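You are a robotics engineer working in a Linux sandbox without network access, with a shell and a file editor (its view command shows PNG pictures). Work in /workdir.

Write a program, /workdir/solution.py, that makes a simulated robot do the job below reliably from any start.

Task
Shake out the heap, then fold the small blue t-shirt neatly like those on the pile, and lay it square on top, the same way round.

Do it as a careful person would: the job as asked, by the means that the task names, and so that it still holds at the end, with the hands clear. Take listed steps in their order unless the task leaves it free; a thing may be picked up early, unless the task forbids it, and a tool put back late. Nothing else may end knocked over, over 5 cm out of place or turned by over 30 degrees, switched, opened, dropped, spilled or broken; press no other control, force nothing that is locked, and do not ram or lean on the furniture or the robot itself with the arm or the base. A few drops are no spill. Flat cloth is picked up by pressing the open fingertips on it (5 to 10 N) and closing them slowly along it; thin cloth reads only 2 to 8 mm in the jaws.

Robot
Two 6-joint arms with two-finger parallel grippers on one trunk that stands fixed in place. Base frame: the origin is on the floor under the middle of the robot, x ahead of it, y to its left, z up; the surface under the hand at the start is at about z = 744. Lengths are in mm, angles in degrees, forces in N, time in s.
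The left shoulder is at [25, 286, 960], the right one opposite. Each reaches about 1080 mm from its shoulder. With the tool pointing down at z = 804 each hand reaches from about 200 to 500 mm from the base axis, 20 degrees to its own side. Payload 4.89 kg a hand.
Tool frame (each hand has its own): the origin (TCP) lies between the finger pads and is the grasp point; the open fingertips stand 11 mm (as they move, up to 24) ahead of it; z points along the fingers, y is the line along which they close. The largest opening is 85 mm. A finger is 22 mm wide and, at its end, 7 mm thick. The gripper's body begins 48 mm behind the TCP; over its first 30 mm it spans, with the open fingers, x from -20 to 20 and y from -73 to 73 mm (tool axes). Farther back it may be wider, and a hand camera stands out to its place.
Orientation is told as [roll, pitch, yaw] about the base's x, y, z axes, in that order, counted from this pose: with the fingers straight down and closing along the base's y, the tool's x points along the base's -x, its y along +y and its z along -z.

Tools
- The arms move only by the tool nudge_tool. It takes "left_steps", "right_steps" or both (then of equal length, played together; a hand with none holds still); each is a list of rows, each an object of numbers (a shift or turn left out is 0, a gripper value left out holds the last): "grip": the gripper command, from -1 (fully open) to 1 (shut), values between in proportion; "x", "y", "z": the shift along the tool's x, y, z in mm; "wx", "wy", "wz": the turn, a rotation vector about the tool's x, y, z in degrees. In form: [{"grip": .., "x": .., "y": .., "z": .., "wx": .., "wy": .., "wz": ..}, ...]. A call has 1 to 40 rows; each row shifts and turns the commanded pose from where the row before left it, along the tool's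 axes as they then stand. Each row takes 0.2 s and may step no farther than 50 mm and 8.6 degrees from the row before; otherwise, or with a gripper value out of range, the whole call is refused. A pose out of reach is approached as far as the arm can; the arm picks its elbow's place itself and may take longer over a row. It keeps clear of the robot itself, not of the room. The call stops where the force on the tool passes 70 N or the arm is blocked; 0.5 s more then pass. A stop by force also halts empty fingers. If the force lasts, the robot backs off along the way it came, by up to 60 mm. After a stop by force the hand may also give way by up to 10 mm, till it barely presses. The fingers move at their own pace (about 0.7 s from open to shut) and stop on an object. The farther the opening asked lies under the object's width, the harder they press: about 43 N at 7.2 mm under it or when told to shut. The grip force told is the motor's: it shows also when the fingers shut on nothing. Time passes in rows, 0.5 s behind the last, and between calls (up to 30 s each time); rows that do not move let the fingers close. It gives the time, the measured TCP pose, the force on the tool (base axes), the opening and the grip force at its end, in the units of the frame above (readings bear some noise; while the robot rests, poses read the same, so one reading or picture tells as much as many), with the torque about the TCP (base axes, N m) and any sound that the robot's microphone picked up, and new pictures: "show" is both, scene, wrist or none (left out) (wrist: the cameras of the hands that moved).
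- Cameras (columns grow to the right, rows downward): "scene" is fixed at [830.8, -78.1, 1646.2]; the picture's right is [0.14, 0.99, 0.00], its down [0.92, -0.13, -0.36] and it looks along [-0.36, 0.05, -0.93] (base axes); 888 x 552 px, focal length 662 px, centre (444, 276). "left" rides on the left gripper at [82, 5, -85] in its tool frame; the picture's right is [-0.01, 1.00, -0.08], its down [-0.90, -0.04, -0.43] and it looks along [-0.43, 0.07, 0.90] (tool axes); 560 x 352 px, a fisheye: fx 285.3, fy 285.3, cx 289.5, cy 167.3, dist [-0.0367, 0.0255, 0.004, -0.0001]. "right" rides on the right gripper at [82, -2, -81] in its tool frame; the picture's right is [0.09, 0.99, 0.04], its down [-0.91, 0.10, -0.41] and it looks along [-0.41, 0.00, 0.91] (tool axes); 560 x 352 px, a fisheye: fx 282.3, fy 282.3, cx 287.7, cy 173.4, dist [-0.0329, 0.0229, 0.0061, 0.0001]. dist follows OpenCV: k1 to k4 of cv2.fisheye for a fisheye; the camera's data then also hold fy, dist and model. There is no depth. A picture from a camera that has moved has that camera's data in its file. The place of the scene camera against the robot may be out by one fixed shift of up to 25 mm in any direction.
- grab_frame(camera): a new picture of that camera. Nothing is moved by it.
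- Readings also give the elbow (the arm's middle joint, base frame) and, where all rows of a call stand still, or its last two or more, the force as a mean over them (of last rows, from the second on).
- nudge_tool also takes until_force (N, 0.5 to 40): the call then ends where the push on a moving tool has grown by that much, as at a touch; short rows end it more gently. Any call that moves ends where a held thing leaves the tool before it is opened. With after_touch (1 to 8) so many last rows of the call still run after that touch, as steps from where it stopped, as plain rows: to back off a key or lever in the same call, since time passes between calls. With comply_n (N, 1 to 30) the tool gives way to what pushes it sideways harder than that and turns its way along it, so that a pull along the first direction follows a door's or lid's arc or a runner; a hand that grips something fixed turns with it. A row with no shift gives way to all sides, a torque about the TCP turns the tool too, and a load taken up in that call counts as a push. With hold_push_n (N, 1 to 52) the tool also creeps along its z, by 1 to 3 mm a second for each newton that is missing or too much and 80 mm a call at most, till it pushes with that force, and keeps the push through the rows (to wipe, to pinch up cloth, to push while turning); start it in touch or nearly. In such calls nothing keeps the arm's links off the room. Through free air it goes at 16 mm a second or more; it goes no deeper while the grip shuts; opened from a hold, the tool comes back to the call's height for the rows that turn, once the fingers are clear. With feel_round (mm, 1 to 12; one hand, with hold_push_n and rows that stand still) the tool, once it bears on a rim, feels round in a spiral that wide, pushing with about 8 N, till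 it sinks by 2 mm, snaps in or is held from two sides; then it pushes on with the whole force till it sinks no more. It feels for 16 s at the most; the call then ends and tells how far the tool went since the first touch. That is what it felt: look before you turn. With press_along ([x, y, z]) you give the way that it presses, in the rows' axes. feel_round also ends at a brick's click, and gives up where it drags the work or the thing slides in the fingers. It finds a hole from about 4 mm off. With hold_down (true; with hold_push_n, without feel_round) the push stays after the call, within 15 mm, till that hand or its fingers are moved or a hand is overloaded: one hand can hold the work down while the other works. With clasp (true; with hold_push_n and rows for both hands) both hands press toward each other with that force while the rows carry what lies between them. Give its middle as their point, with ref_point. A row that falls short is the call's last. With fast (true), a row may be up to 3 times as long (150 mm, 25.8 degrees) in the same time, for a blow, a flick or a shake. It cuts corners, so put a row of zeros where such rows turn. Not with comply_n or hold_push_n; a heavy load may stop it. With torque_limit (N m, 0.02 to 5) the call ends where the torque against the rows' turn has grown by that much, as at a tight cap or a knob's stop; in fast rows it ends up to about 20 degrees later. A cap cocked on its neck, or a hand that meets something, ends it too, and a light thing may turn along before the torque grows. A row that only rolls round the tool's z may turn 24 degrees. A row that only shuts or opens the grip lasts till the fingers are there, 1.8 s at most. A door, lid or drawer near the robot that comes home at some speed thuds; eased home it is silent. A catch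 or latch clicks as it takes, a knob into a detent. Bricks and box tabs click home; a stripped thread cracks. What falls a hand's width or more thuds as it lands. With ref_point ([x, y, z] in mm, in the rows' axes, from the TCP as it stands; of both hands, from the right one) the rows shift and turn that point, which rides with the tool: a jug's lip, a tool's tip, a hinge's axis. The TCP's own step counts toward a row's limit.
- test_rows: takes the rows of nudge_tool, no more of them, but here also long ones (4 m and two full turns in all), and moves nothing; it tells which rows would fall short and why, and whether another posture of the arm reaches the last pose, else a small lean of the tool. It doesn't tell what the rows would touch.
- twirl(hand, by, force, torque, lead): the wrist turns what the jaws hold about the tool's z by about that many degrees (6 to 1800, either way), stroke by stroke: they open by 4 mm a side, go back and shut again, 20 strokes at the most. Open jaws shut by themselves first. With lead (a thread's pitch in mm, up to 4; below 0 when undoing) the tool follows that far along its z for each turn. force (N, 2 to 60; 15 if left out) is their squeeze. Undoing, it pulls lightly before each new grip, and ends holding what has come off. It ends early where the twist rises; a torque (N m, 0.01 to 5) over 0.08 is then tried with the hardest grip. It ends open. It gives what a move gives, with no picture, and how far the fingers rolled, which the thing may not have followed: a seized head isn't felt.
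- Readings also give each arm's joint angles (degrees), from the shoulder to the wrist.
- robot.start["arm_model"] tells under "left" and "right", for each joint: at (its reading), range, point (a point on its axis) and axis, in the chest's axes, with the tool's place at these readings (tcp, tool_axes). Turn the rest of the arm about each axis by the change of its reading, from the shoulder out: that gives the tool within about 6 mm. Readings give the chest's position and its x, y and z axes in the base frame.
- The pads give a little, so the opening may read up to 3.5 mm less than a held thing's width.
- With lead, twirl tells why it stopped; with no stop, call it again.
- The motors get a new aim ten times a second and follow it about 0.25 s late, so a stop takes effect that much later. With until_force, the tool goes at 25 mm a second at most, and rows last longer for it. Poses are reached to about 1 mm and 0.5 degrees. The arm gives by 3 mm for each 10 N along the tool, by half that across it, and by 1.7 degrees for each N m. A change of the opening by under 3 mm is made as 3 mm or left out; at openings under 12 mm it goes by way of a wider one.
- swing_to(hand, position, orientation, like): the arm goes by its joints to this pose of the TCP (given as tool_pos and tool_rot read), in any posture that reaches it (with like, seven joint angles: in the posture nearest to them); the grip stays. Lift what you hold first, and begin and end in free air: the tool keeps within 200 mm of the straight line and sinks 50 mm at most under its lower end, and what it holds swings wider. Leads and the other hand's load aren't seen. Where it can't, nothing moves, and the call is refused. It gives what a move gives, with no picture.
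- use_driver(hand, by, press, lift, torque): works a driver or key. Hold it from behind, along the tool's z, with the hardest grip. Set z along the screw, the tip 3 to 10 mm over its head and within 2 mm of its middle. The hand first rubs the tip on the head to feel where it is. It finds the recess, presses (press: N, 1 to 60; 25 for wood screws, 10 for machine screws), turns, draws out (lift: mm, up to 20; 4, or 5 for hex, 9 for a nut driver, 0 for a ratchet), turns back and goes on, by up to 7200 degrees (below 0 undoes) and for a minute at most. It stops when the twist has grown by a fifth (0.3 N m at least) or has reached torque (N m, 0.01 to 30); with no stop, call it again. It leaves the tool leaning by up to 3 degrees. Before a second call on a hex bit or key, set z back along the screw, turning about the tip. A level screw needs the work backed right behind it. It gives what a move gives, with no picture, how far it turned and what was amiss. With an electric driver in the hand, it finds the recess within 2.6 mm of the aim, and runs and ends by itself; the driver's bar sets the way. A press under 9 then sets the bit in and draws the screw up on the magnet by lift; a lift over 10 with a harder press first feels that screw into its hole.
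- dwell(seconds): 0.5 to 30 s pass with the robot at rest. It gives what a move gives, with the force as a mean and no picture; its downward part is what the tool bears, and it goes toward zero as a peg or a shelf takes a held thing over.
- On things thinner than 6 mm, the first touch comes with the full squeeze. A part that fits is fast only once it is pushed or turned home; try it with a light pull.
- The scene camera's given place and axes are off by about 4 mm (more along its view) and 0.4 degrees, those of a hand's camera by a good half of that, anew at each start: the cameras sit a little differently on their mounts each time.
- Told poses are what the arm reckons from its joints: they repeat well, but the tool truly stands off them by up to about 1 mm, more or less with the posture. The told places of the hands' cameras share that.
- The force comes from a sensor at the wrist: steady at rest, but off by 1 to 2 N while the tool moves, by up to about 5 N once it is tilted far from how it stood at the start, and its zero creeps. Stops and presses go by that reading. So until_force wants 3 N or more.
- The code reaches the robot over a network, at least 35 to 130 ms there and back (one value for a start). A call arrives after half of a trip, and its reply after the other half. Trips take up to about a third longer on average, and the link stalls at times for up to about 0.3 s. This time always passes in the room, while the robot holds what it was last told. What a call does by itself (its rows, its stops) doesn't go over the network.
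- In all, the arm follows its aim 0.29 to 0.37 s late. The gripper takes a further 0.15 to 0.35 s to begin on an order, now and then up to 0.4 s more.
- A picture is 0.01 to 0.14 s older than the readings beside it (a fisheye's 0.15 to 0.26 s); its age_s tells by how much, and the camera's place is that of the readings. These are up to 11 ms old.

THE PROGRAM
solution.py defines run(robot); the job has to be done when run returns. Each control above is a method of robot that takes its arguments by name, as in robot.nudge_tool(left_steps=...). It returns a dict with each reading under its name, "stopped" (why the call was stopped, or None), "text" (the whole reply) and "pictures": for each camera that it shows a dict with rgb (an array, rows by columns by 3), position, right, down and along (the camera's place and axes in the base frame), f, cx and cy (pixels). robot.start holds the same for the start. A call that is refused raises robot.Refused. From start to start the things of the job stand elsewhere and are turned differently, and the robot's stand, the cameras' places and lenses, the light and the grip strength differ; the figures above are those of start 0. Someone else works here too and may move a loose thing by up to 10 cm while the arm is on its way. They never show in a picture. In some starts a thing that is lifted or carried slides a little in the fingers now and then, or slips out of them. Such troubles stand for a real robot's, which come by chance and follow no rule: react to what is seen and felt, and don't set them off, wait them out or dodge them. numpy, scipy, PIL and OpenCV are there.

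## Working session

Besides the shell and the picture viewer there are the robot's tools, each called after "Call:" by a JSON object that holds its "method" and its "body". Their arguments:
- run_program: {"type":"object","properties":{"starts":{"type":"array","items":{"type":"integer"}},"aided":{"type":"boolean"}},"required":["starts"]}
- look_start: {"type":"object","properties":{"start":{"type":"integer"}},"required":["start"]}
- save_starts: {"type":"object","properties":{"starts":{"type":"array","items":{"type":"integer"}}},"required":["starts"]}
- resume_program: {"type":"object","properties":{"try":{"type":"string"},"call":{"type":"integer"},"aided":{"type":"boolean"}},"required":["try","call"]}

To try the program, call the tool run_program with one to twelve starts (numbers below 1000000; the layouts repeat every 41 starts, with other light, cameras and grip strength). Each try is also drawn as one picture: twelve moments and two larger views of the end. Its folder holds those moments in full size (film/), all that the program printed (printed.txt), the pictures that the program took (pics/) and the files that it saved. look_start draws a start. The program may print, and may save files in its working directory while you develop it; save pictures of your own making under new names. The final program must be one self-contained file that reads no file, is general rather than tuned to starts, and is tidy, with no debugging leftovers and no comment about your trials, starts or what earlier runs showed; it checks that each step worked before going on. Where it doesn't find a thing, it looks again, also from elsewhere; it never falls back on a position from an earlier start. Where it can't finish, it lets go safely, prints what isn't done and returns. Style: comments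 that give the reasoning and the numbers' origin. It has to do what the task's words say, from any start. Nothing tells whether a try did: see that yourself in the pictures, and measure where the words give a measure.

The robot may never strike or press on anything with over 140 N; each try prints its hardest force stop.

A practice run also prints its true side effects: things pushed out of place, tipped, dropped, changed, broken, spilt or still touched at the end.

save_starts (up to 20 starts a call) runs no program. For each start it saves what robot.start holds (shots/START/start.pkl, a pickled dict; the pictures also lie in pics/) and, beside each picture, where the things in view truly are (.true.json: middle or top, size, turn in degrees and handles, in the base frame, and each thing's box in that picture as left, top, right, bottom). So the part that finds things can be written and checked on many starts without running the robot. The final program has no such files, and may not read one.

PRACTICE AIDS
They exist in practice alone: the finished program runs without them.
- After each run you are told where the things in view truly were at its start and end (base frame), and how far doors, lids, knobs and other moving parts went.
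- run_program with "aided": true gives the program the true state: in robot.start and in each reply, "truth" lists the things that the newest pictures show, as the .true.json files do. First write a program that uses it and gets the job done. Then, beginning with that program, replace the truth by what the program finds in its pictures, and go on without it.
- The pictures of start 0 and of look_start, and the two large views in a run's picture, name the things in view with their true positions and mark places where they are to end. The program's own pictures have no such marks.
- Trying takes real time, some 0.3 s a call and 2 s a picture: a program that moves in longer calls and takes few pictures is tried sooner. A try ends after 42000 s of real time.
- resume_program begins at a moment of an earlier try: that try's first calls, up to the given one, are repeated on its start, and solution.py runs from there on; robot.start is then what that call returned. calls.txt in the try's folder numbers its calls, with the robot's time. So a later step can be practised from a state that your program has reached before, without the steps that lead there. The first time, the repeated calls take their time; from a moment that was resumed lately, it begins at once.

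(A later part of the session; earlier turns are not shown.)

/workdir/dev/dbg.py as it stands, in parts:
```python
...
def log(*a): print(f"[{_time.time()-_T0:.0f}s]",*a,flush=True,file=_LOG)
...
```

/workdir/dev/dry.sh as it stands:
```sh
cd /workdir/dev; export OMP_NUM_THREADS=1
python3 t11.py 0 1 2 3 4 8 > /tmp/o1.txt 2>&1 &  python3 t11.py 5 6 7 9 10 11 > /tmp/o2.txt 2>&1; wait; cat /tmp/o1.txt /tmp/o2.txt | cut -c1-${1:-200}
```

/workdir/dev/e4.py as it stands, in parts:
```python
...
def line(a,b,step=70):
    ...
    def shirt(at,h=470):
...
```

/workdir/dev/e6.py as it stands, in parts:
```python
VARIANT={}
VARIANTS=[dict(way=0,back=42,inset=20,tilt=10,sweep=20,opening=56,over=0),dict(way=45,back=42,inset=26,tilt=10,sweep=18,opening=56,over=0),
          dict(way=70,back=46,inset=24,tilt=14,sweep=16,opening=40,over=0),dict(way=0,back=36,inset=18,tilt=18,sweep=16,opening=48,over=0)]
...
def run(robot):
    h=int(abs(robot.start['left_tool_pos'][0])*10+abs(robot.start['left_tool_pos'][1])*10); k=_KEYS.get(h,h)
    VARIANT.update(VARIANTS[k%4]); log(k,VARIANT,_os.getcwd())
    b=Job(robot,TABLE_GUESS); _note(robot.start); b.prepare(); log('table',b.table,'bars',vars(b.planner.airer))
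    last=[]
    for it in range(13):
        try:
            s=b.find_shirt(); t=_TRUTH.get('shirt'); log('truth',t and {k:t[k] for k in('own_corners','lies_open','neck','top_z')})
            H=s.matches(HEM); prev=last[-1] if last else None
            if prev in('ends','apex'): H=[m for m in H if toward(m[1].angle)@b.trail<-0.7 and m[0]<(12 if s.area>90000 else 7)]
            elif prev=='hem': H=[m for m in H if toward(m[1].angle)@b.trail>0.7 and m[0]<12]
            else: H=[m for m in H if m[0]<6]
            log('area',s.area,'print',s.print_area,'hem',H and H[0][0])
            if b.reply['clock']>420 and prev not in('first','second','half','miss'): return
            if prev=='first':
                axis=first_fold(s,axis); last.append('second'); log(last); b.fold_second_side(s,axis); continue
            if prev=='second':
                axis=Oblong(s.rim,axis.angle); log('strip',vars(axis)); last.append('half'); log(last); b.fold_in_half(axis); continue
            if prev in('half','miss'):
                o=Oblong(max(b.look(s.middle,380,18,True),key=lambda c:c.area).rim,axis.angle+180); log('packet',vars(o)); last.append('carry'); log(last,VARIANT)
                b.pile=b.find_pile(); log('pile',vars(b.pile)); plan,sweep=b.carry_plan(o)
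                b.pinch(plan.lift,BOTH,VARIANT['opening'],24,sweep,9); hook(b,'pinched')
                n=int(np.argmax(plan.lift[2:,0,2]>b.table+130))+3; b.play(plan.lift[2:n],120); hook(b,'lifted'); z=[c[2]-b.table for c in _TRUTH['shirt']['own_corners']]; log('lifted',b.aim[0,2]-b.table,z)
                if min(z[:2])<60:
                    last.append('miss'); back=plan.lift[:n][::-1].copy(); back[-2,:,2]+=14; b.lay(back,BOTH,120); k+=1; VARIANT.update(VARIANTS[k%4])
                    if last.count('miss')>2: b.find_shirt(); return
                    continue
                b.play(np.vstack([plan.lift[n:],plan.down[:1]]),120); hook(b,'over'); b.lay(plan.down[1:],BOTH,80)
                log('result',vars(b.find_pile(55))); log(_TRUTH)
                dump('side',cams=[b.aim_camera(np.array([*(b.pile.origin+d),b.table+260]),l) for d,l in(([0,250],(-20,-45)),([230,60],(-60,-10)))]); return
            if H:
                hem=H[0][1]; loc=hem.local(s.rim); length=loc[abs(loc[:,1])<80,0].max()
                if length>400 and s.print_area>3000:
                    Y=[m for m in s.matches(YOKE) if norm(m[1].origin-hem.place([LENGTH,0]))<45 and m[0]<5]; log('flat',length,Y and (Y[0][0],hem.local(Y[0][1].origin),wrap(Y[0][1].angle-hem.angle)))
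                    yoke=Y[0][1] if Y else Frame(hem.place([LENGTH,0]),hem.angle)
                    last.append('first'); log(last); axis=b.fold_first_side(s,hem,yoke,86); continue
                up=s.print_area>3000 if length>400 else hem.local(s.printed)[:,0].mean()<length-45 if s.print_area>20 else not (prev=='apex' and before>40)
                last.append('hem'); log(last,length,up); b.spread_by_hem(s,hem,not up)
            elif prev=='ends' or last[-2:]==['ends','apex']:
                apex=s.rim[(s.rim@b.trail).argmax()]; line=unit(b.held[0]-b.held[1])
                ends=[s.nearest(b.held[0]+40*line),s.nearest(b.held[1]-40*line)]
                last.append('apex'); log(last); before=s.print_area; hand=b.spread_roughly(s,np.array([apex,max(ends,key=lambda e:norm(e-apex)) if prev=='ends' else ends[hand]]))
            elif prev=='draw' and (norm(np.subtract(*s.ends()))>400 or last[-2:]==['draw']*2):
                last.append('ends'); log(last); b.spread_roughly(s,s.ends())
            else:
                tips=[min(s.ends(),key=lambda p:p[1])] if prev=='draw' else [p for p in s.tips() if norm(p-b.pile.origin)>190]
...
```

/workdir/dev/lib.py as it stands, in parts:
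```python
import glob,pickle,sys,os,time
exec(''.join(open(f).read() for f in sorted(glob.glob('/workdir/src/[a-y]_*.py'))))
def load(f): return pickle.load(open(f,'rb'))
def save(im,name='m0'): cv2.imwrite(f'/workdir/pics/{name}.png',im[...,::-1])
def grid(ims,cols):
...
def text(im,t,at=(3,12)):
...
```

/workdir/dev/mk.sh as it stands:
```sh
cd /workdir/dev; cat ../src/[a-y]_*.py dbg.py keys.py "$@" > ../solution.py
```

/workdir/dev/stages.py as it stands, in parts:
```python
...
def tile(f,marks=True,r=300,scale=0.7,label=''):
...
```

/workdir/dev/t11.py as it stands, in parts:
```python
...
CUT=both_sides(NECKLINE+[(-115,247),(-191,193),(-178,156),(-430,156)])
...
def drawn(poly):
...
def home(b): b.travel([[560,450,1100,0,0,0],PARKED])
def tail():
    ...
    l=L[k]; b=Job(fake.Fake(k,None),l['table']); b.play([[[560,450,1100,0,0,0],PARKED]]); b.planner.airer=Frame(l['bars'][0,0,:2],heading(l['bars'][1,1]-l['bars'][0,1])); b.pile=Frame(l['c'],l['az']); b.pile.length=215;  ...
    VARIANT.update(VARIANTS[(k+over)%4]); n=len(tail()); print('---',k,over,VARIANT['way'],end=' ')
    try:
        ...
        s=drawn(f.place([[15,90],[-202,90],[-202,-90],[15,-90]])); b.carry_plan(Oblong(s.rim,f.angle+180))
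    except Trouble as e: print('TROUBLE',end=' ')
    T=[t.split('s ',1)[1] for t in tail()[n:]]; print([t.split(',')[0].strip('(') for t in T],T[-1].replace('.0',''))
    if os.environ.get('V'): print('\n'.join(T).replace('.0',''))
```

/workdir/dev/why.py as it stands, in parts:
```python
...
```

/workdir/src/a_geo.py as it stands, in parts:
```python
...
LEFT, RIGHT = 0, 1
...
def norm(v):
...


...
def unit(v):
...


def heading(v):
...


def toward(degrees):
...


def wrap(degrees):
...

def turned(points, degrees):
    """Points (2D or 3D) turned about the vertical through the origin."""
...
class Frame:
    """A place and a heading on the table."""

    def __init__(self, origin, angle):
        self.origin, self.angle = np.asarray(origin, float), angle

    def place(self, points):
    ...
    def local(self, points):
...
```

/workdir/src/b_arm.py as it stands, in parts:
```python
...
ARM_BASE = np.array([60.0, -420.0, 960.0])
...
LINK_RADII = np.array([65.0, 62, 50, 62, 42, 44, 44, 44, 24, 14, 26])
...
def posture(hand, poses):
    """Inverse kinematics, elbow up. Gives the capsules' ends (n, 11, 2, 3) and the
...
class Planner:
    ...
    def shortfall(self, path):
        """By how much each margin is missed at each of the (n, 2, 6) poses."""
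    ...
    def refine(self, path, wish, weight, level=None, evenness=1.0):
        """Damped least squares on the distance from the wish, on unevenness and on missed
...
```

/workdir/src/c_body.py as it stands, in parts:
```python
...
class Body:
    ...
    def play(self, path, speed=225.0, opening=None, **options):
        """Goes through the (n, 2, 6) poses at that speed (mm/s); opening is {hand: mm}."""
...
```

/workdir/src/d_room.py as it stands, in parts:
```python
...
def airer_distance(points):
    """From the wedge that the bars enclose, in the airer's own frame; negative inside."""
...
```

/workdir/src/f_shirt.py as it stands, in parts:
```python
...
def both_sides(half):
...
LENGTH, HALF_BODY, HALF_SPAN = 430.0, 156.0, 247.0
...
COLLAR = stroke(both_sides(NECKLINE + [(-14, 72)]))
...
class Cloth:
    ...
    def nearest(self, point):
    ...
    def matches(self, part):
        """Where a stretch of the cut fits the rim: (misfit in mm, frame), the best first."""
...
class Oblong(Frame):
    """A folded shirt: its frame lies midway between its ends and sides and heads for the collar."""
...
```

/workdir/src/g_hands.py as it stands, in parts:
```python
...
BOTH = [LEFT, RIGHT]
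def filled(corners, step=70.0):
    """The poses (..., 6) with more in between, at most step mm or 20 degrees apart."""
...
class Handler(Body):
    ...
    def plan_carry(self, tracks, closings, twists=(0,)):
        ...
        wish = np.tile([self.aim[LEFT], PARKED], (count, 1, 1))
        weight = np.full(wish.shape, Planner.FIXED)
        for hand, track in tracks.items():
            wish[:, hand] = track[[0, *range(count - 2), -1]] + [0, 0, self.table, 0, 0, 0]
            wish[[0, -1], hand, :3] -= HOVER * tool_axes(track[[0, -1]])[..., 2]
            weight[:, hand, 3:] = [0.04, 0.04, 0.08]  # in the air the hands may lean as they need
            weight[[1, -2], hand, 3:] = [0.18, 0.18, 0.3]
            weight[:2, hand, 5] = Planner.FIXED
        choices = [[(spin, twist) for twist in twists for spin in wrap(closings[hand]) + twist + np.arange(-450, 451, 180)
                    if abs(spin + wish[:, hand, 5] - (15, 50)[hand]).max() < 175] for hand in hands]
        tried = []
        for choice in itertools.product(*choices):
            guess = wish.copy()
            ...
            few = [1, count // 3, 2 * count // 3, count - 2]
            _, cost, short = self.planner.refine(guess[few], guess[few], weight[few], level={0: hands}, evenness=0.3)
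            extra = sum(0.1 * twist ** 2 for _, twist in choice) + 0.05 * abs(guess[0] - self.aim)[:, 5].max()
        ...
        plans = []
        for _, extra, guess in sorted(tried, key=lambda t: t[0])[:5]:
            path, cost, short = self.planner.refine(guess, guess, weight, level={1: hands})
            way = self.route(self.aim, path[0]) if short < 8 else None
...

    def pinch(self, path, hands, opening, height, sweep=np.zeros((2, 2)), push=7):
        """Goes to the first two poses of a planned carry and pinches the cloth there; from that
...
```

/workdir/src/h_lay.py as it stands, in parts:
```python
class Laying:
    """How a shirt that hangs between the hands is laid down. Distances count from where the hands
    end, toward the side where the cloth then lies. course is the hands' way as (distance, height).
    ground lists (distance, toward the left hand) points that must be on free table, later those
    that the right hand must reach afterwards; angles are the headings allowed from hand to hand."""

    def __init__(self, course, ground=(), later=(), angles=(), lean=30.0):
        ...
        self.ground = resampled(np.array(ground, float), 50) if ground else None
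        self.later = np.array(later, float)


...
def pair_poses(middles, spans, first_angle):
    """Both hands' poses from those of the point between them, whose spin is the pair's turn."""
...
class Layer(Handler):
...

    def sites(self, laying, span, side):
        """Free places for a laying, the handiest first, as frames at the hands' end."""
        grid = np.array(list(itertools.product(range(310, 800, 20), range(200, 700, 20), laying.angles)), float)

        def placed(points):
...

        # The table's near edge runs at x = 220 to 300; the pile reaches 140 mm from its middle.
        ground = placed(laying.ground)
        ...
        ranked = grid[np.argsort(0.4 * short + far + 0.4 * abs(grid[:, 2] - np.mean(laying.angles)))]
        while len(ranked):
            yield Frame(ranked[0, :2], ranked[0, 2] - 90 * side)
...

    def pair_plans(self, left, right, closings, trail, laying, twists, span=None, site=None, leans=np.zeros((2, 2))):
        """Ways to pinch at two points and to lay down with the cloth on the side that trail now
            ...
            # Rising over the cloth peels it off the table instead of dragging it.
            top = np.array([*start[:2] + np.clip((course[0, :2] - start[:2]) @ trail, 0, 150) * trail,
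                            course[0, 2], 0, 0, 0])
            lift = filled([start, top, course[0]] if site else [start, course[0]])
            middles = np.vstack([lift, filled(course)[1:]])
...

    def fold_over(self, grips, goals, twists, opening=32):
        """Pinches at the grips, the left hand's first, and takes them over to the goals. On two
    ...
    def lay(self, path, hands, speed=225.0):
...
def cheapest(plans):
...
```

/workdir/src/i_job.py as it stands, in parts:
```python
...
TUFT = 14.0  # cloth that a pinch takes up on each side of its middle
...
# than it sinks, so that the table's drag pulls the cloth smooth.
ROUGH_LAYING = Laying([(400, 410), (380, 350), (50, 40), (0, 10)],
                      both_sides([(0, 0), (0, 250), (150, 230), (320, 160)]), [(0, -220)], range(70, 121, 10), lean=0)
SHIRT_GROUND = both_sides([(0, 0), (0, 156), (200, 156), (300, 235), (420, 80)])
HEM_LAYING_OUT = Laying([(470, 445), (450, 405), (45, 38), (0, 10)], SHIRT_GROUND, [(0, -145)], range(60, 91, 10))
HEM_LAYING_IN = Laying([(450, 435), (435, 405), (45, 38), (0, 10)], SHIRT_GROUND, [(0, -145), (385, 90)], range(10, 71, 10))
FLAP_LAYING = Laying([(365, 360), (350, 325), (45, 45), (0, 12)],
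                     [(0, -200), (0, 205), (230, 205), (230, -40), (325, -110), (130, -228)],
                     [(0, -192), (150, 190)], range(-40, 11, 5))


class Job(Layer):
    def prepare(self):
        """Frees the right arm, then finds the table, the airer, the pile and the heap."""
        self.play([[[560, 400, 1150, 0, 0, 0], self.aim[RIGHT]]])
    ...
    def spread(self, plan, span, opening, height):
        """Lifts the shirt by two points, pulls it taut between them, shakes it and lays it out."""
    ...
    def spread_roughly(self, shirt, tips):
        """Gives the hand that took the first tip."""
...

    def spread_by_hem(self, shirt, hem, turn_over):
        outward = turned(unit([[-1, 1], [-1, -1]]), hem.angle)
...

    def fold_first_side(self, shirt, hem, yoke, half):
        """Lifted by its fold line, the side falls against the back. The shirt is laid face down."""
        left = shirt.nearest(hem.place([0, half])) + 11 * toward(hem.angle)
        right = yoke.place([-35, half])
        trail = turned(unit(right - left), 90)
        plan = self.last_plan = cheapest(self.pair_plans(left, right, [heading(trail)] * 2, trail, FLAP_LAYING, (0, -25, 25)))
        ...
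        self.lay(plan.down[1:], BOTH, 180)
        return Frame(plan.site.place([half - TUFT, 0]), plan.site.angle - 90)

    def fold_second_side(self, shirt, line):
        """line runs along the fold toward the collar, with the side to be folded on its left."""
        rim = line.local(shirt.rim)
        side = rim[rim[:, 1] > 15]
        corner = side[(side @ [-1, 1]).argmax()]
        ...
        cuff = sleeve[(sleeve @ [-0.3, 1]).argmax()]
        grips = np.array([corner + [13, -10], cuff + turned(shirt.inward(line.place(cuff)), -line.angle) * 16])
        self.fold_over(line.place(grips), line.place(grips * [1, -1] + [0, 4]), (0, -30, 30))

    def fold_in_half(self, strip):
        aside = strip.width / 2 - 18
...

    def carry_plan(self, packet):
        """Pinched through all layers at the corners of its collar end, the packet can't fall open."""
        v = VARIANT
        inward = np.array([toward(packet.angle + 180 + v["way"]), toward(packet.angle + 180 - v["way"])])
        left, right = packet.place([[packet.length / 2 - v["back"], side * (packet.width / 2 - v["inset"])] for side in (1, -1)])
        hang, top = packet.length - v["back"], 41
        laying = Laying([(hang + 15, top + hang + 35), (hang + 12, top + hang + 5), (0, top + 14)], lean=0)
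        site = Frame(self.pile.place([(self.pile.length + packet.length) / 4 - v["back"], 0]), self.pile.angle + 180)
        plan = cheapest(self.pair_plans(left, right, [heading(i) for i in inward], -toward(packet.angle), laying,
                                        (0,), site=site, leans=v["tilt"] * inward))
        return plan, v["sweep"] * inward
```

```bash
cd /workdir/dev; export OMP_NUM_THREADS=1; cat > t13.py <<'E'
from lib import *
L=load('layouts.pkl'); ims=[]
xs=np.arange(200,900,10.);ys=np.arange(-200,700,10.)
G=np.stack(np.meshgrid(xs,ys,indexing='ij'),-1).reshape(-1,2)
for k in range(12):
    l=L[k]; air=Frame(l['bars'][0,0,:2],heading(l['bars'][1,1]-l['bars'][0,1])); best=np.full(len(G),99.)
    for lean in (0,10,20,30,40):
        for a in range(0,360,45) if lean else [0]:
            I=np.flatnonzero(best>lean); P=np.c_[G[I],np.tile([l['table']+40,*(lean*toward(a)),50],(len(I),1))]
            ends,lim=posture(RIGHT,P)
            pts=np.linspace(ends[:,3:,0],ends[:,3:,1],9)-[*air.origin,l['table']]
            ok=(lim.min(1)>0)&((airer_distance(turned(pts,-air.angle)).min(0)-LINK_RADII[3:]-50).min(1)>0)
            best[I[ok]]=lean
    col={0:(0,200,0),10:(150,220,0),20:(240,220,0),30:(250,150,0),40:(220,60,0),99:(60,60,60)}
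    im=np.array([col[int(b)] for b in best],np.uint8).reshape(len(xs),len(ys),3); im=cv2.resize(im,None,fx=4,fy=4,interpolation=0)
    f=lambda p:(int((p[1]+200)*.4),int((p[0]-200)*.4))
    for v in range(200,900,100): cv2.line(im,f([v,-200]),f([v,700]),(120,120,120))
    for v in range(-200,700,100): cv2.line(im,f([200,v]),f([900,v]),(120,120,120) if v else (255,255,255))
    cv2.polylines(im,[np.array([f(p) for p in Frame(l['c'],l['az']).place([[110,90],[110,-90],[-110,-90],[-110,90]])])],True,(0,0,255),2)
    ims.append(text(im,str(k)))
save(grid(ims,4))
E
python3 t13.py; W=1 python3 t11.py 1 | cut -c1-250 | sed -n 4,12p;  W=1 python3 t11.py 10 | cut -c1-250 | sed -n '3,8p;$p'
```

```text
   try n 21 cost 177 short 8 [('Rfar', 1, 3)] [[[532, 589, 744, 1, -2, 120], [725, 256, 744, 19, -8, 145]], [[737, 284, 756, -8, -20, -30], [403, 476, 756, 0, 11, -5]]]
   try n 21 cost 233 short 8 [('Rfar', 1, 6), ('Rairer_elbow', 1, 4)] [[[532, 589, 744, 1, -2, 120], [725, 256, 744, 4, 4, 95]], [[737, 284, 756, -12, -26, -30], [403, 476, 756, -2, 11, -55]]]
   try n 11 cost 495 short 12 [('apart_Lfore', 6, 12), ('apart_Lupper', 6, 11)] [[[624, 99, 744, -1, 1, -30], [325, 172, 744, 2, -1, -30]], [[678, 191, 758, 1, -4, -30], [464, 414, 758, 21, -6, -30]]]
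   try n 11 cost 513 short 12 [('apart_Lfore', 6, 12), ('apart_Lupper', 6, 12)] [[[624, 99, 744, -1, 1, -30], [325, 172, 744, 2, -1, 150]], [[678, 191, 758, 1, -4, -30], [464, 414, 758, 21, -6, 150]]]
   try n 11 cost 498 short 12 [('apart_Lfore', 6, 12), ('apart_Lupper', 6, 11)] [[[624, 99, 744, -1, 1, 150], [325, 172, 744, 2, -1, -30]], [[678, 191, 758, 1, -4, 150], [464, 414, 758, 21, -6, -30]]]
   try n 11 cost 512 short 12 [('apart_Lfore', 6, 12), ('apart_Lupper', 6, 12)] [[[624, 99, 744, -1, 1, 150], [325, 172, 744, 2, -1, 150]], [[678, 191, 758, 1, -4, 150], [464, 414, 758, 21, -6, 150]]]
   try n 11 cost 495 short 12 [('apart_Lfore', 6, 12), ('apart_Lupper', 6, 11)] [[[624, 99, 744, -1, 1, -30], [325, 172, 744, 0, 0, 120]], [[678, 191, 758, 1, -4, -30], [464, 414, 758, 21, -6, 120]]]
TROUBLE ['15', '164', '246', 'None'] None
--- 1 1 70    try n 19 cost 12 short 0 [] [[[481, 748, 744, 0, 0, 2], [490, 342, 744, -1, 0, -2]], [[710, 642, 754, 0, 1, 1], [710, 198, 754, 7, -12, -3]]]
   try n 23 cost 5222 short 49 [('apart_Lupper', 22, 49), ('Rfar', 22, 44), ('apart_Lshoulder', 22, 13), ('Lroll', 21, 7)] [[[420, 565, 742, 0, 1, -90], [421, 275, 742, 0, 0, 90]], [[593, 631, 752, -17, 43, -162], [347, 489, 752, -5, 10, 30]]]
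   try n 23 cost 4994 short 48 [('apart_Lupper', 22, 48), ('Rfar', 22, 45), ('apart_Lshoulder', 22, 13)] [[[420, 565, 742, 0, 0, -55], [421, 275, 742, 0, -1, 90]], [[593, 631, 752, -9, 35, -119], [347, 489, 752, -5, 11, 30]]]
   try n 23 cost 5965 short 72 [('apart_Lupper', 22, 72), ('Rfar', 22, 19), ('apart_Lfore', 21, 2)] [[[420, 565, 742, 1, 1, 55], [421, 275, 742, 0, -1, 90]], [[593, 631, 752, -7, 38, -11], [347, 489, 752, -5, 9, 29]]]
   try n 23 cost 145 short 1 [] [[[420, 565, 742, 0, 1, 90], [421, 275, 742, 0, 0, 55]], [[593, 631, 752, 8, -5, 30], [347, 489, 752, -8, 12, -5]]]
   try n 21 cost 192 short 8 [('Rfar', 1, 4), ('Rairer_fore', 1, 3)] [[[552, 609, 742, 0, 0, 120], [745, 276, 742, 4, 15, 95]], [[739, 367, 754, 3, -22, -10], [361, 433, 754, -9, 2, -35]]]
   try n 21 cost 192 short 8 [('Rfar', 1, 4), ('Rairer_fore', 1, 3)] [[[552, 609, 742, 0, 0, 95], [745, 276, 742, 4, 15, 95]], [[739, 367, 754, 3, -22, -35], [361, 433, 754, -9, 2, -35]]]
TROUBLE ['6', '58', '68', '103', '99', 'None'] None
```

View /workdir/pics/m0.png

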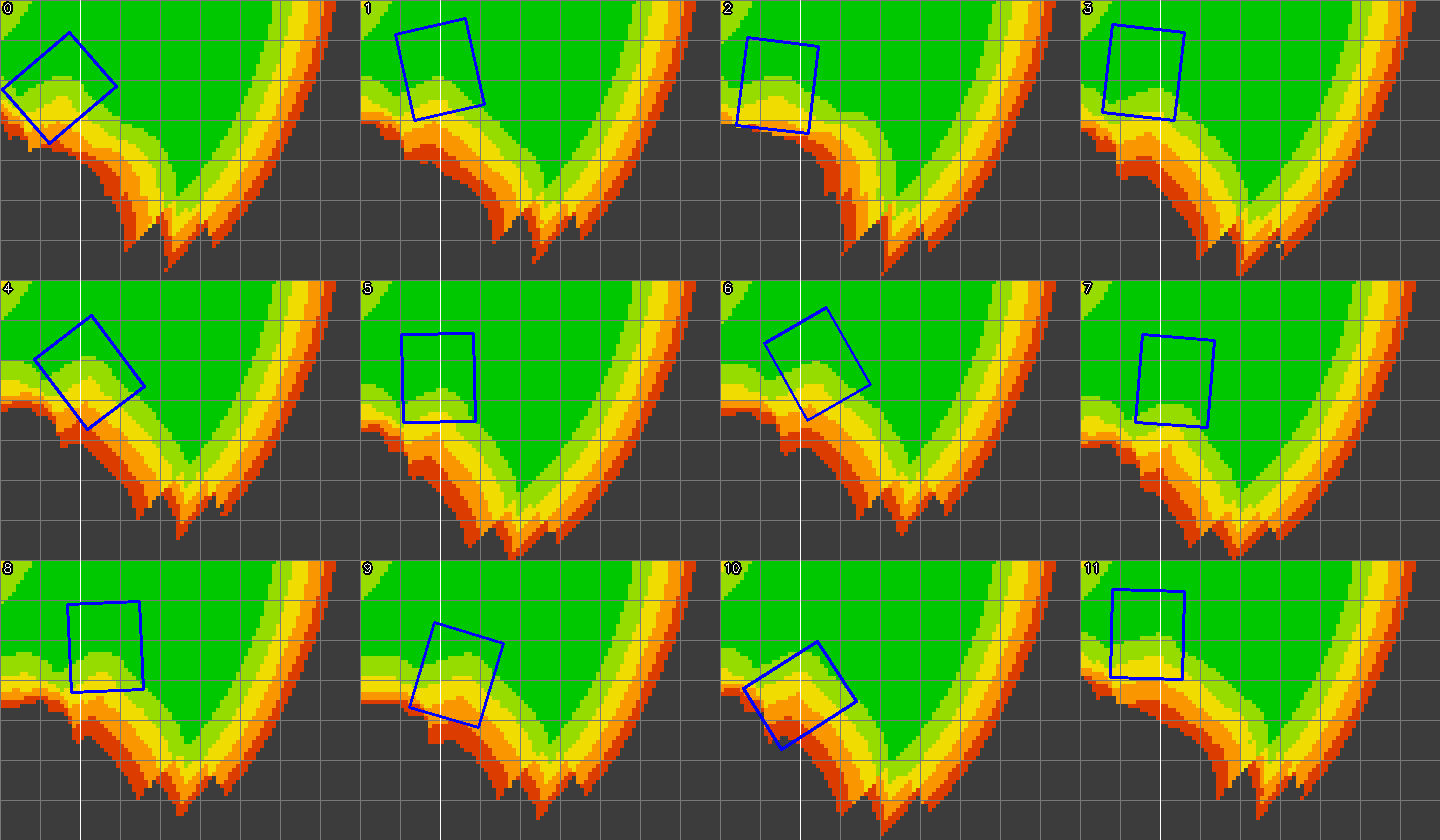

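```bash
cd /workdir/dev; export OMP_NUM_THREADS=1; cat > ed.py <<'E'
def sub(f,*pairs):
    p=f if '/' in f else '/workdir/src/'+f+'.py'; s=open(p).read()
    for a,b in zip(pairs[::2],pairs[1::2]):
        if isinstance(a,tuple):
            i=s.index(a[0]); j=s.index(a[1],i+1) if a[1] else len(s); s=s[:i]+b+s[j:]
        else:
            assert s.count(a)==1,(s.count(a),a); s=s.replace(a,b)
    open(p,'w').write(s)
E
python3 - <<'E'
from ed import sub
sub('h_lay',
("    ground lists (distance","    def __init__"),'''    ground lists (distance, toward the left hand) points that must be on free table, later the pairs
    of points that the hands must reach afterwards; angles are the headings allowed from hand to hand."""

''',
"self.later = np.array(later, float)","self.later = np.reshape(later, (-1, 2))",
("        # The table's near edge runs","        while len(ranked)"),'''        ground = placed(laying.ground)  # the table's near edge runs at x = 220 to 300
        grid = grid[((ground[..., 0] > 295) & (self.from_pile(ground) > 45)).all(1)]
        middles = np.zeros((len(grid), len(laying.course), 6))
        middles[..., :2] = placed(laying.course * [1, 0])
        middles[..., 2], middles[..., 5] = laying.course[:, 1], grid[:, 2:]
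        later = np.pad(placed(laying.later), ((0, 0), (0, 0), (0, 4))).reshape(len(grid), -1, 2, 6)
        poses = np.concatenate([pair_poses(middles, span, 0.0), later], 1)
        weight = np.where(poses[0, :, 0, 2] > 20, 0.3, 1)  # in the air, leaning does no harm
        poses[..., 2] += self.table
        poses[..., 5] = [-45, 90]  # the cameras away from each other
        short = norm(self.planner.shortfall(poses.reshape(-1, 2, 6))).reshape(len(grid), -1)
        ranked = grid[np.argsort(norm(weight * short) + 0.4 * abs(grid[:, 2] - np.mean(laying.angles)))]
''',
"    def sites(self",'''    def from_pile(self, points):
        return norm(np.maximum(abs(self.pile.local(points)) - [self.pile.length / 2, self.pile.width / 2], 0))

    def sites(self''',
"range(200, 700, 20)","range(140, 600, 20)",
"lift = filled([start, top, course[0]] if site else [start, course[0]])","lift = filled([start, top, course[0]] if site else [start, course[0]])",
"np.clip((course[0, :2] - start[:2]) @ trail, 0, 150) * trail,","peel * trail,",
"leans=np.zeros((2, 2))):","leans=np.zeros((2, 2)), peel=0):")
sub('i_job',
("ROUGH_LAYING =","class Job"),'''ROUGH_LAYING = Laying([(400, 410), (380, 350), (50, 40), (0, 10)],
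                      both_sides([(0, 0), (0, 250), (150, 230), (320, 160)]), angles=range(70, 121, 10), lean=0)
HEM_LAYING = Laying([(470, 445), (450, 405), (45, 38), (0, 10)],
                    both_sides([(0, 0), (0, 156), (200, 156), (300, 235), (420, 80)]), angles=range(60, 101, 10))
SWAP_LAYING = Laying([(200, 440), (250, 220), (45, 38), (0, 10)], both_sides([(0, 0), (0, 156), (300, 200)]),
                     [(10, -145), (10, 145)], range(-20, 11, 10))
FLAP = {side: Laying([(365, 360), (350, 325), (45, 45), (0, 12)],
                     [(-15, -200), (-15, 205), (230, 205), (230, -40), (325, -110), (130, -228)],
                     [(218, 190), (304, -110), (161, 190), (161, -110), (72 - 72 * side, 196), (72 + 72 * side, 196)], range(-30, 16, 5))
        for side in (1, -1)}


''',
("    def spread_by_hem","    def fold_second_side"),'''    def spread_by_hem(self, shirt, hem, face_up):
        """Lays the shirt out face up with its collar toward the robot. Where the arms would have to
        cross for that, it is only turned a quarter, so that the hands can change corners; gives False then."""
        outward = turned(unit([[-1, -1], [-1, 1]]), hem.angle)
        grips = [shirt.nearest(corner + 30 * out) - 14 * out
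                 for corner, out in zip(hem.place([[0, -HALF_BODY], [0, HALF_BODY]]), outward)]
        left, right = grips if face_up else grips[::-1]

        def plans(left, right, laying):
            return list(self.pair_plans(left, right, [hem.angle] * 2, turned(unit(left - right), 90), laying, (0, -35, 35), 285))

        direct = plans(left, right, HEM_LAYING)
        self.spread(cheapest(direct or plans(right, left, SWAP_LAYING)), 285, 32, 12)
        return bool(direct)

    def fold_first_side(self, shirt, hem, yoke, half):
        """Lifted by its fold line, the side falls against the back. The shirt is laid face down."""
        side = VARIANT["side"]
        left = shirt.nearest(hem.place([0, side * half])) + 11 * toward(hem.angle)
        right = yoke.place([-35, side * half])
        trail = turned(unit(right - left), side * 90)
        plan = cheapest(self.pair_plans(left, right, [heading(trail)] * 2, trail, FLAP[side], (0, -25, 25)))
        self.pinch(plan.lift, BOTH, 32, 12)
        self.expected = plan.site.place([140, 0])
        self.play(np.vstack([plan.lift[2:], plan.down[:1]]))
        self.lay(plan.down[1:], BOTH, 180)
        return Frame(plan.site.place([half - TUFT, 0]), plan.site.angle - side * 90)

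''',
"        rim = line.local(shirt.rim)\n","        mirror = [1, VARIANT[\"side\"]]\n        rim = line.local(shirt.rim) * mirror\n",
"turned(shirt.inward(line.place(cuff)), -line.angle) * 16","turned(shirt.inward(line.place(cuff * mirror)), -line.angle) * mirror * 16",
"line.place(grips), line.place(grips * [1, -1] + [0, 4])","line.place(grips * mirror), line.place((grips * [1, -1] + [0, 4]) * mirror)",
("    def carry_plan",None),'''    def carry_plan(self, packet):
        """Pinched through all layers at two corners, the packet can't fall open."""
        v, top = VARIANT, 41
        if v["mode"] == "A":
            inward = np.array([toward(packet.angle + 180 + v["way"]), toward(packet.angle + 180 - v["way"])])
            grips = np.array([[packet.length / 2 - 42, side * (packet.width / 2 - 20)] for side in (1, -1)])
            hang, trail = packet.length - 42, 180
        else:
            inward = np.array([toward(packet.angle + 90)] * 2)
            grips = np.array([[packet.length / 2 - 42, v["inset"] - packet.width / 2], [22 - packet.length / 2, v["inset"] - packet.width / 2]])
            hang, trail = packet.width - v["inset"], 90
        course = [(hang + 15, top + hang + 35), (hang + 12, top + hang + 5), (0, top + 14)]
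        if v["mode"] == "B":
            course = [(hang + 30, 110), (80, 110), (0, top + 14)]
        site = Frame(self.pile.place(grips.mean(0)), self.pile.angle + trail)
        plan = cheapest(self.pair_plans(*packet.place(grips), [heading(i) for i in inward], toward(packet.angle + trail),
                                        Laying(course, lean=0), (0,), site=site, leans=v["tilt"] * inward, peel=0 if v["mode"] == "B" else 80))
        return plan, v["sweep"] * inward


''')
sub('./t11.py',
("    VARIANT.update","    except Trouble"),'''    b.pile.width=176; VARIANT.update(VARIANTS[(k+over)%6],side=1-2*over,over=0); n=len(tail()); print('---',k,VARIANT['side'],VARIANT['mode'],end=' ')
    try:
        s=drawn(np.array([[490,320],[430,500],[480,770],[560,500]])); b.spread_roughly(s,s.ends()); home(b)
        hem=Frame(b.held.mean(0)+300*b.trail,heading(-b.trail)); s=drawn(hem.place(np.array(CUT)+[430,0])); ok=b.spread_by_hem(s,hem,over); home(b)
        if not ok:
            print('swap',b.held.round().tolist(),end=' '); hem=Frame(b.held.mean(0)-12*b.trail,heading(b.trail)); s=drawn(hem.place(np.array(CUT)+[430,0])); assert b.spread_by_hem(s,hem,False); home(b)
        hem=Frame(b.held.mean(0)-12*b.trail,heading(b.trail)); s=drawn(hem.place(np.array(CUT)+[430,0])); sd=VARIANT['side']
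        f=b.fold_first_side(s,hem,Frame(hem.place([430,0]),hem.angle),86); home(b); print(f.origin.round(),round(wrap(f.angle+180)),end=' ')
        P=np.array(CUT)+[228,0]; P[:,1]=np.maximum(P[:,1],-89)*sd; b.fold_second_side(drawn(f.place(P)),Frame(f.place([0,89*sd]),f.angle)); home(b)
        s=drawn(f.place([[228,90],[-202,90],[-202,-90],[228,-90]])); b.fold_in_half(Oblong(s.rim,f.angle)); home(b)
        s=drawn(f.place([[15,90],[-202,90],[-202,-90],[15,-90]])); b.carry_plan(Oblong(s.rim,f.angle+180))
''',",T[-1].replace('.0',''))",")")
sub('./e6.py',("VARIANTS=[","def run"),'''VARIANTS=[dict(mode='A',way=0,tilt=10,sweep=20,opening=56),dict(mode='C',inset=26,tilt=12,sweep=18,opening=44),dict(mode='B',inset=26,tilt=12,sweep=18,opening=44),
          dict(mode='A',way=70,tilt=14,sweep=14,opening=40),dict(mode='C',inset=16,tilt=20,sweep=6,opening=44),dict(mode='B',inset=14,tilt=4,sweep=0,opening=50)]
def first_fold(s,rough):
    sd=VARIANT['side']
    C=[m for m in s.matches(COLLAR) if norm(m[1].origin-rough.place([228,0]))<50 and abs(wrap(m[1].angle-rough.angle))<25]
    r=rough.local(s.rim); e=r[(abs(r[:,0])<165)&(r[:,1]*sd<-30)]; k,c=np.polyfit(e[:,0],e[:,1],1); edge=Frame(rough.place([0,c]),rough.angle+np.degrees(k))
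    r=edge.local(s.rim); hemw=np.ptp(r[r[:,0]<r[:,0].min()+50,1])
    log('first fold: edge',c,np.degrees(k),'bend',np.ptp(e[:,1]-k*e[:,0]),'collar',C and (C[0][0],edge.local(C[0][1].origin)),'hem width',hemw)
    return Frame(edge.place([0,178*sd]),edge.angle)
''',
"VARIANT.update(VARIANTS[k%4]); log(k","VARIANT.update(VARIANTS[k%6],side=-1,over=0); log(k",
"k+=1; VARIANT.update(VARIANTS[k%4])","k+=1; VARIANT.update(VARIANTS[k%6])",
"last.append('hem'); log(last,length,up); b.spread_by_hem(s,hem,not up)","""if prev=='swap': up=False
                last.append('hem'); log(last,length,up)
                if not b.spread_by_hem(s,hem,up): last[-1]='swap'""",
"elif prev=='hem': H=","elif prev in('hem','swap'): H=",
"if length>400 and s.print_area>3000:","if length>390 and s.print_area>3000 and prev=='hem':")
E
sh mk.sh e6.py; sh dry.sh
```

```text
--- 0 1 A [531. 330.] -15 ['7', '66', '76', '114', '139', '73']
--- 0 -1 C swap [[712.0, 209.0], [410.0, 155.0]] TROUBLE ['7', '21', '123', 'None', 'None', 'None', 'None', 'None', 'None']
--- 1 1 C [531. 350.] -15 ['266', '78', '109', '62', '157', '85']
--- 1 -1 B swap [[710.0, 228.0], [410.0, 175.0]] TROUBLE ['266', '20', '148', 'None', 'None', 'None', 'None', 'None', 'None']
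--- 2 1 B [557. 309.] -10 ['9', '90', '57', '41', '80', '82']
--- 2 -1 A swap [[712.0, 209.0], [410.0, 155.0]] TROUBLE ['9', '29', '91', 'None', 'None', 'None', 'None', 'None', 'None']
--- 3 1 A [557. 309.] -10 ['5', '50', '63', '42', '66', '81']
--- 3 -1 C swap [[712.0, 189.0], [410.0, 135.0]] TROUBLE ['5', '12', '65', 'None', 'None', 'None', 'None', 'None', 'None']
--- 4 1 C [531. 370.] -15 ['14', '113', '98', '137', '160', '89']
--- 4 -1 B swap [[712.0, 249.0], [410.0, 195.0]] TROUBLE ['14', '36', '102', 'None', 'None', 'None', 'None', 'None', 'None']
--- 8 1 B [545. 392.] -20 TROUBLE ['13', '103', '142', 'None']
--- 8 -1 A swap [[675.0, 220.0], [368.0, 220.0]] TROUBLE ['13', '28', '103', 'None', 'None', 'None', 'None', 'None', 'None']
--- 5 1 B [531. 330.] -15 ['3', '47', '78', '114', '102', '79']
--- 5 -1 A swap [[675.0, 140.0], [368.0, 140.0]] TROUBLE ['3', '13', '48', 'None', 'None', 'None', 'None', 'None', 'None']
--- 6 1 A [531. 390.] -15 TROUBLE ['15', '115', '114', 'None']
--- 6 -1 C swap [[673.0, 220.0], [368.0, 220.0]] TROUBLE ['15', '27', '105', 'None', 'None', 'None', 'None', 'None', 'None']
--- 7 1 C [531. 390.] -15 TROUBLE ['3', '43', '117', 'None']
--- 7 -1 B swap [[675.0, 180.0], [368.0, 180.0]] TROUBLE ['3', '22', '41', 'None', 'None', 'None', 'None', 'None', 'None']
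--- 9 1 A [531. 390.] -15 TROUBLE ['16', '124', '119', 'None']
--- 9 -1 C swap [[675.0, 220.0], [368.0, 220.0]] TROUBLE ['16', '28', '107', 'None', 'None', 'None', 'None', 'None', 'None']
--- 10 1 C [537. 349.] -10 ['8', '68', '76', '118', '117', '82']
--- 10 -1 B swap [[712.0, 229.0], [410.0, 175.0]] TROUBLE ['8', '26', '49', 'None', 'None', 'None', 'None', 'None', 'None']
--- 11 1 B [537. 329.] -10 ['268', '89', '71', '111', '138', '107']
--- 11 -1 A swap [[710.0, 228.0], [410.0, 175.0]] TROUBLE ['268', '22', '224', 'None', 'None', 'None', 'None', 'None', 'None']
```

```bash
cd /workdir/dev; export OMP_NUM_THREADS=1; W=1 python3 t11.py 7 > /tmp/o.txt; grep -n "n 11" /tmp/o.txt | head -2 | cut -c1-260; tail -28 /tmp/o.txt | awk 'NR%5==0' | cut -c1-290;  W=1 python3 t11.py 1 | head -3 | cut -c1-290
```

```text
6:[531. 390.] -15    try n 11 cost 806 short 15 [('apart_Lfore', 6, 15), ('apart_Lupper', 6, 14), ('Rfar', 6, 4)] [[[675, 202, 743, -4, 1, -15], [367, 197, 743, -1, 0, -15]], [[703, 306, 757, 10, 20, -15], [439, 464, 757, 19, 3, -15]]]
7:   try n 11 cost 806 short 15 [('apart_Lfore', 6, 15), ('apart_Lupper', 6, 14), ('Rfar', 6, 4)] [[[675, 202, 743, -4, 1, -15], [367, 197, 743, -1, 0, 165]], [[703, 306, 757, 10, 20, -15], [439, 464, 757, 19, 3, 165]]]
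   try n 18 cost 36781 short 112 [('apart_Lfore', 7, 112), ('apart_Lupper', 8, 67), ('Rfar', 7, 64), ('apart_Lelbow', 7, 16)] [[[747, 455, 743, -3, 6, -35], [370, 522, 743, 14, 13, 195]], [[741, 237, 755, -6, 35, -20], [359, 203, 755, -6, 31, 210]]]
   try n 18 cost 5601 short 27 [('apart_Lelbow', 8, 27), ('Rfar', 7, 21), ('Lswing', 7, 19), ('Lfar', 6, 16)] [[[747, 455, 743, 7, 1, -10], [370, 522, 743, 13, 13, 15]], [[781, 163, 755, 4, 29, -5], [399, 197, 755, 1, 29, 21]]]
   try n 18 cost 21177 short 88 [('apart_Lupper', 6, 88), ('Rfar', 4, 28), ('apart_Lfore', 3, 15), ('apart_Lelbow', 6, 10)] [[[747, 455, 743, 3, 2, -35], [370, 522, 743, 13, 13, 15]], [[735, 310, 755, -10, 35, -10], [365, 210, 755, -10, 30, 40]]]
   try n 18 cost 29046 short 82 [('apart_Lupper', 10, 82), ('apart_Lelbow', 10, 43), ('Rfar', 7, 39), ('Lfar', 7, 11)] [[[747, 455, 743, -6, 5, -35], [370, 522, 743, -27, 29, -35]], [[701, 223, 755, -4, 36, -30], [319, 257, 755, -3, 32, -30]]]
   try n 18 cost 7407 short 49 [('apart_Lupper', 5, 49), ('Rfar', 6, 28), ('apart_Lshoulder', 6, 13)] [[[747, 455, 743, 16, 7, 15], [370, 522, 743, 15, 13, 195]], [[801, 237, 755, -2, 32, 30], [419, 203, 755, -5, 29, 210]]]
--- 1 1 C    try n 19 cost 55 short 3 [('Rroll', 1, 3)] [[[481, 748, 744, 0, 0, 2], [490, 342, 744, 2, 1, 223]], [[730, 662, 754, 0, 0, 1], [730, 218, 754, 11, -8, 208]]]
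   try n 19 cost 55 short 3 [('Rroll', 1, 3)] [[[481, 748, 744, 0, 0, 182], [490, 342, 744, 2, 1, 223]], [[730, 662, 754, 0, 0, 181], [730, 218, 754, 11, -8, 208]]]
   try n 21 cost 74 short 0 [] [[[440, 585, 744, 0, 3, 90], [441, 295, 744, 0, 0, 90]], [[755, 520, 754, -30, 6, 80], [705, 240, 754, 5, -2, 80]]]Exception ignored on flushing sys.stdout:
BrokenPipeError: [Errno 32] Broken pipe
```

```bash
cd /workdir/dev; export OMP_NUM_THREADS=1; python3 - <<'E'
from ed import sub
sub('h_lay',"self.later = np.reshape(later, (-1, 2))","self.later = np.reshape(later, (-1, 3))",
"        later = np.pad(placed(laying.later), ((0, 0), (0, 0), (0, 4))).reshape(len(grid), -1, 2, 6)\n        poses = np.concatenate([pair_poses(middles, span, 0.0), later], 1)\n",
"        later = np.zeros((len(grid), len(laying.later), 6))\n        later[..., :2], later[..., 2] = placed(laying.later), laying.later[:, 2]\n        poses = np.concatenate([pair_poses(middles, span, 0.0), later.reshape(len(grid), -1, 2, 6)], 1)\n")
sub('i_job',"[(10, -145), (10, 145)]","[(10, -145, 0), (10, 145, 0)]",
("FLAP = {","class Job"),'''FLAP_LAYING = Laying([(365, 360), (350, 325), (45, 45), (0, 12)],
                     [(-15, -200), (-15, 205), (230, 205), (230, -40), (320, -110), (130, -228)],
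                     [(161, 190, 50), (161, -100, 95), (144, 196, 0), (0, 196, 0)], range(-30, 16, 5))


''',
'        side = VARIANT["side"]\n','',"hem.place([0, side * half])","hem.place([0, half])","[-35, side * half]","[-35, half]","left), side * 90)","left), 90)","FLAP[side]","FLAP_LAYING","angle - side * 90","angle - 90",
("        mirror = [1,","    def fold_in_half"),'''        rim, points = line.local(shirt.rim), line.local(shirt.points)
        corner = rim[(rim @ [-1, 1]).argmax()]
        sleeve = points[points[:, 1] > rim[:, 1].max() - 85]
        grips = np.array([corner + [13, -10], sleeve.mean(0)])
        self.fold_over(line.place(grips), line.place(grips * [1, -1] + [0, 4]), (0, -30, 30))

''')
sub('g_hands',"        choices = [[","""        # The search starts with the right hand leaned out as far as its reach of some 850 mm asks.
        out = wish[:, RIGHT, :2] - ARM_BASE[:2]
        leaned = np.zeros(wish.shape)
        leaned[:, RIGHT, 3:5] = unit(out) * np.clip((norm(out) - 850) / 4 + (wish[:, RIGHT, 2] - self.table) / 15, 0, 50)[:, None]
        choices = [[""","refine(guess[few], guess[few]","refine((guess + leaned)[few], guess[few]","refine(guess, guess, weight, level={1","refine(guess + leaned, guess, weight, level={1")
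sub('./t11.py',"side=1-2*over","side=1")
sub('./e6.py',"side=-1","side=1")
E
sh mk.sh e6.py; sh dry.sh
```

```text
--- 0 1 A [534. 258.] -30 TROUBLE ['7', '67', '54', '38', '190', 'None']
--- 0 1 C swap [[712.0, 229.0], [410.0, 175.0]] [534. 258.] -30 ['7', '17', '73', '55', '38', '190', '82']
--- 1 1 C [554. 298.] -30 ['14', '78', '84', '50', '238', '75']
--- 1 1 B swap [[712.0, 249.0], [410.0, 195.0]] [554. 298.] -30 ['14', '25', '95', '84', '50', '238', '92']
--- 2 1 B [534. 258.] -30 ['9', '80', '55', '39', '235', '96']
--- 2 1 A swap [[712.0, 229.0], [410.0, 175.0]] [534. 258.] -30 ['9', '33', '58', '53', '39', '235', '213']
--- 3 1 A [534. 258.] -30 ['5', '50', '55', '40', '192', '43']
--- 3 1 C swap [[712.0, 209.0], [410.0, 155.0]] [534. 258.] -30 ['5', '15', '51', '59', '40', '192', '85']
--- 4 1 C [554. 338.] -30 ['13', '110', '119', '70', '161', '74']
--- 4 1 B swap [[712.0, 249.0], [410.0, 195.0]] [554. 338.] -30 ['13', '25', '110', '120', '70', '161', '83']
--- 8 1 B [540. 375.] -25 ['14', '103', '132', '70', '234', '76']
--- 8 1 A swap [[712.0, 269.0], [410.0, 215.0]] [540. 375.] -25 ['14', '26', '86', '131', '70', '234', '27']
--- 5 1 B [540. 315.] -25 ['3', '47', '79', '41', '115', '71']
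--- 5 1 A swap [[675.0, 140.0], [368.0, 140.0]] [540. 315.] -25 ['3', '11', '48', '81', '41', '115', '50']
--- 6 1 A [554. 358.] -30 TROUBLE ['14', '117', '137', '85', '179', 'None']
--- 6 1 C swap [[711.0, 268.0], [410.0, 215.0]] [554. 358.] -30 ['14', '31', '92', '137', '85', '179', '79']
--- 7 1 C [540. 355.] -25 ['3', '42', '112', '58', '150', '68']
--- 7 1 B swap [[675.0, 180.0], [368.0, 180.0]] [540. 355.] -25 ['3', '18', '42', '115', '58', '150', '78']
--- 9 1 A [540. 355.] -25 ['18', '103', '115', '58', '211', '51']
--- 9 1 C swap [[712.0, 269.0], [410.0, 215.0]] [540. 355.] -25 ['18', '29', '94', '120', '58', '211', '127']
--- 10 1 C [537. 349.] -10 ['9', '68', '81', '40', '117', '74']
--- 10 1 B swap [[712.0, 229.0], [410.0, 175.0]] [537. 349.] -10 ['9', '23', '49', '84', '40', '117', '69']
--- 11 1 B [534. 278.] -30 ['17', '86', '67', '47', '242', '93']
--- 11 1 A swap [[732.0, 249.0], [430.0, 195.0]] [534. 278.] -30 TROUBLE ['17', '29', '148', '64', '47', '242', 'None']
```

```bash
cd /workdir/dev; export OMP_NUM_THREADS=1; W=1 python3 t11.py 8 | grep -E "n 11|n 1[2-7]" | sed -n '1,8p' | cut -c1-230; W=1 python3 t11.py 10 | grep -E "n 11|n 1[2-7]" | sed -n '3,6p' | cut -c1-230
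```

```text
[540. 375.] -25    try n 11 cost 65 short 0 [] [[[647, 163, 738, 0, 0, -25], [368, 241, 738, 0, 0, -25]], [[694, 263, 752, -13, -27, -25], [455, 427, 752, 2, 4, -25]]]
   try n 11 cost 65 short 0 [] [[[647, 163, 738, 0, 0, -25], [368, 241, 738, 0, 0, 155]], [[694, 263, 752, -13, -27, -25], [455, 427, 752, 2, 4, 155]]]
   try n 11 cost 294 short 7 [('apart_Lknuck', 9, 7), ('apart_Lcam', 0, 5)] [[[391, 522, 738, -1, 11, 85], [330, 393, 738, 5, 41, -95]], [[724, 367, 752, -32, -3, 82], [663, 238, 752, -1, -5, -95]]]
   try n 11 cost 188 short 6 [('apart_Lw2', 2, 3), ('apart_Lshoulder', 1, 2)] [[[391, 522, 738, -12, -24, -115], [330, 393, 738, -13, -8, 45]], [[724, 367, 752, -33, 7, -114], [663, 238, 752, 1, -4, 45]]]
   try n 13 cost 72 short 1 [] [[[657, 249, 738, -5, 15, -25], [519, 314, 738, 24, 3, -25]], [[486, 3, 792, 0, 7, 0], [333, -3, 792, 27, 15, 2]]]
   try n 13 cost 225 short 3 [('Lroll', 11, 3)] [[[657, 249, 738, -11, 18, 155], [519, 314, 738, 11, 9, -25]], [[486, 3, 792, -25, -11, 151], [333, -3, 792, -12, 12, 4]]]
[540. 375.] -25    try n 11 cost 65 short 0 [] [[[647, 163, 738, 0, 0, -25], [368, 241, 738, 0, 0, -25]], [[694, 263, 752, -13, -27, -25], [455, 427, 752, 2, 4, -25]]]
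   try n 11 cost 65 short 0 [] [[[647, 163, 738, 0, 0, -25], [368, 241, 738, 0, 0, 155]], [[694, 263, 752, -13, -27, -25], [455, 427, 752, 2, 4, 155]]]
   try n 11 cost 80 short 2 [] [[[356, 454, 742, -4, -16, -100], [331, 313, 742, -3, 15, -80]], [[718, 390, 756, -30, 6, -100], [693, 249, 756, -5, 7, -79]]]
   try n 16 cost 70 short 0 [] [[[682, 249, 742, -5, 21, -10], [531, 276, 742, 24, 17, -10]], [[512, -97, 797, 12, 6, -65], [429, 33, 797, 42, 6, -60]]]
   try n 16 cost 345 short 8 [('apart_Lcam', 1, 8), ('Lover_cam', 1, 4), ('Rairer_fore', 1, 2)] [[[682, 249, 742, -36, 26, -10], [531, 276, 742, -18, 25, 170]], [[512, -97, 797, 8, 1, -61], [429, 33, 797, 49, -1, 122]]]
[537. 349.] -10    try n 11 cost 36 short 0 [] [[[697, 172, 742, 0, 0, -10], [408, 177, 742, 2, 0, -10]], [[716, 281, 756, -3, -27, -10], [443, 376, 756, 5, -9, -10]]]
```

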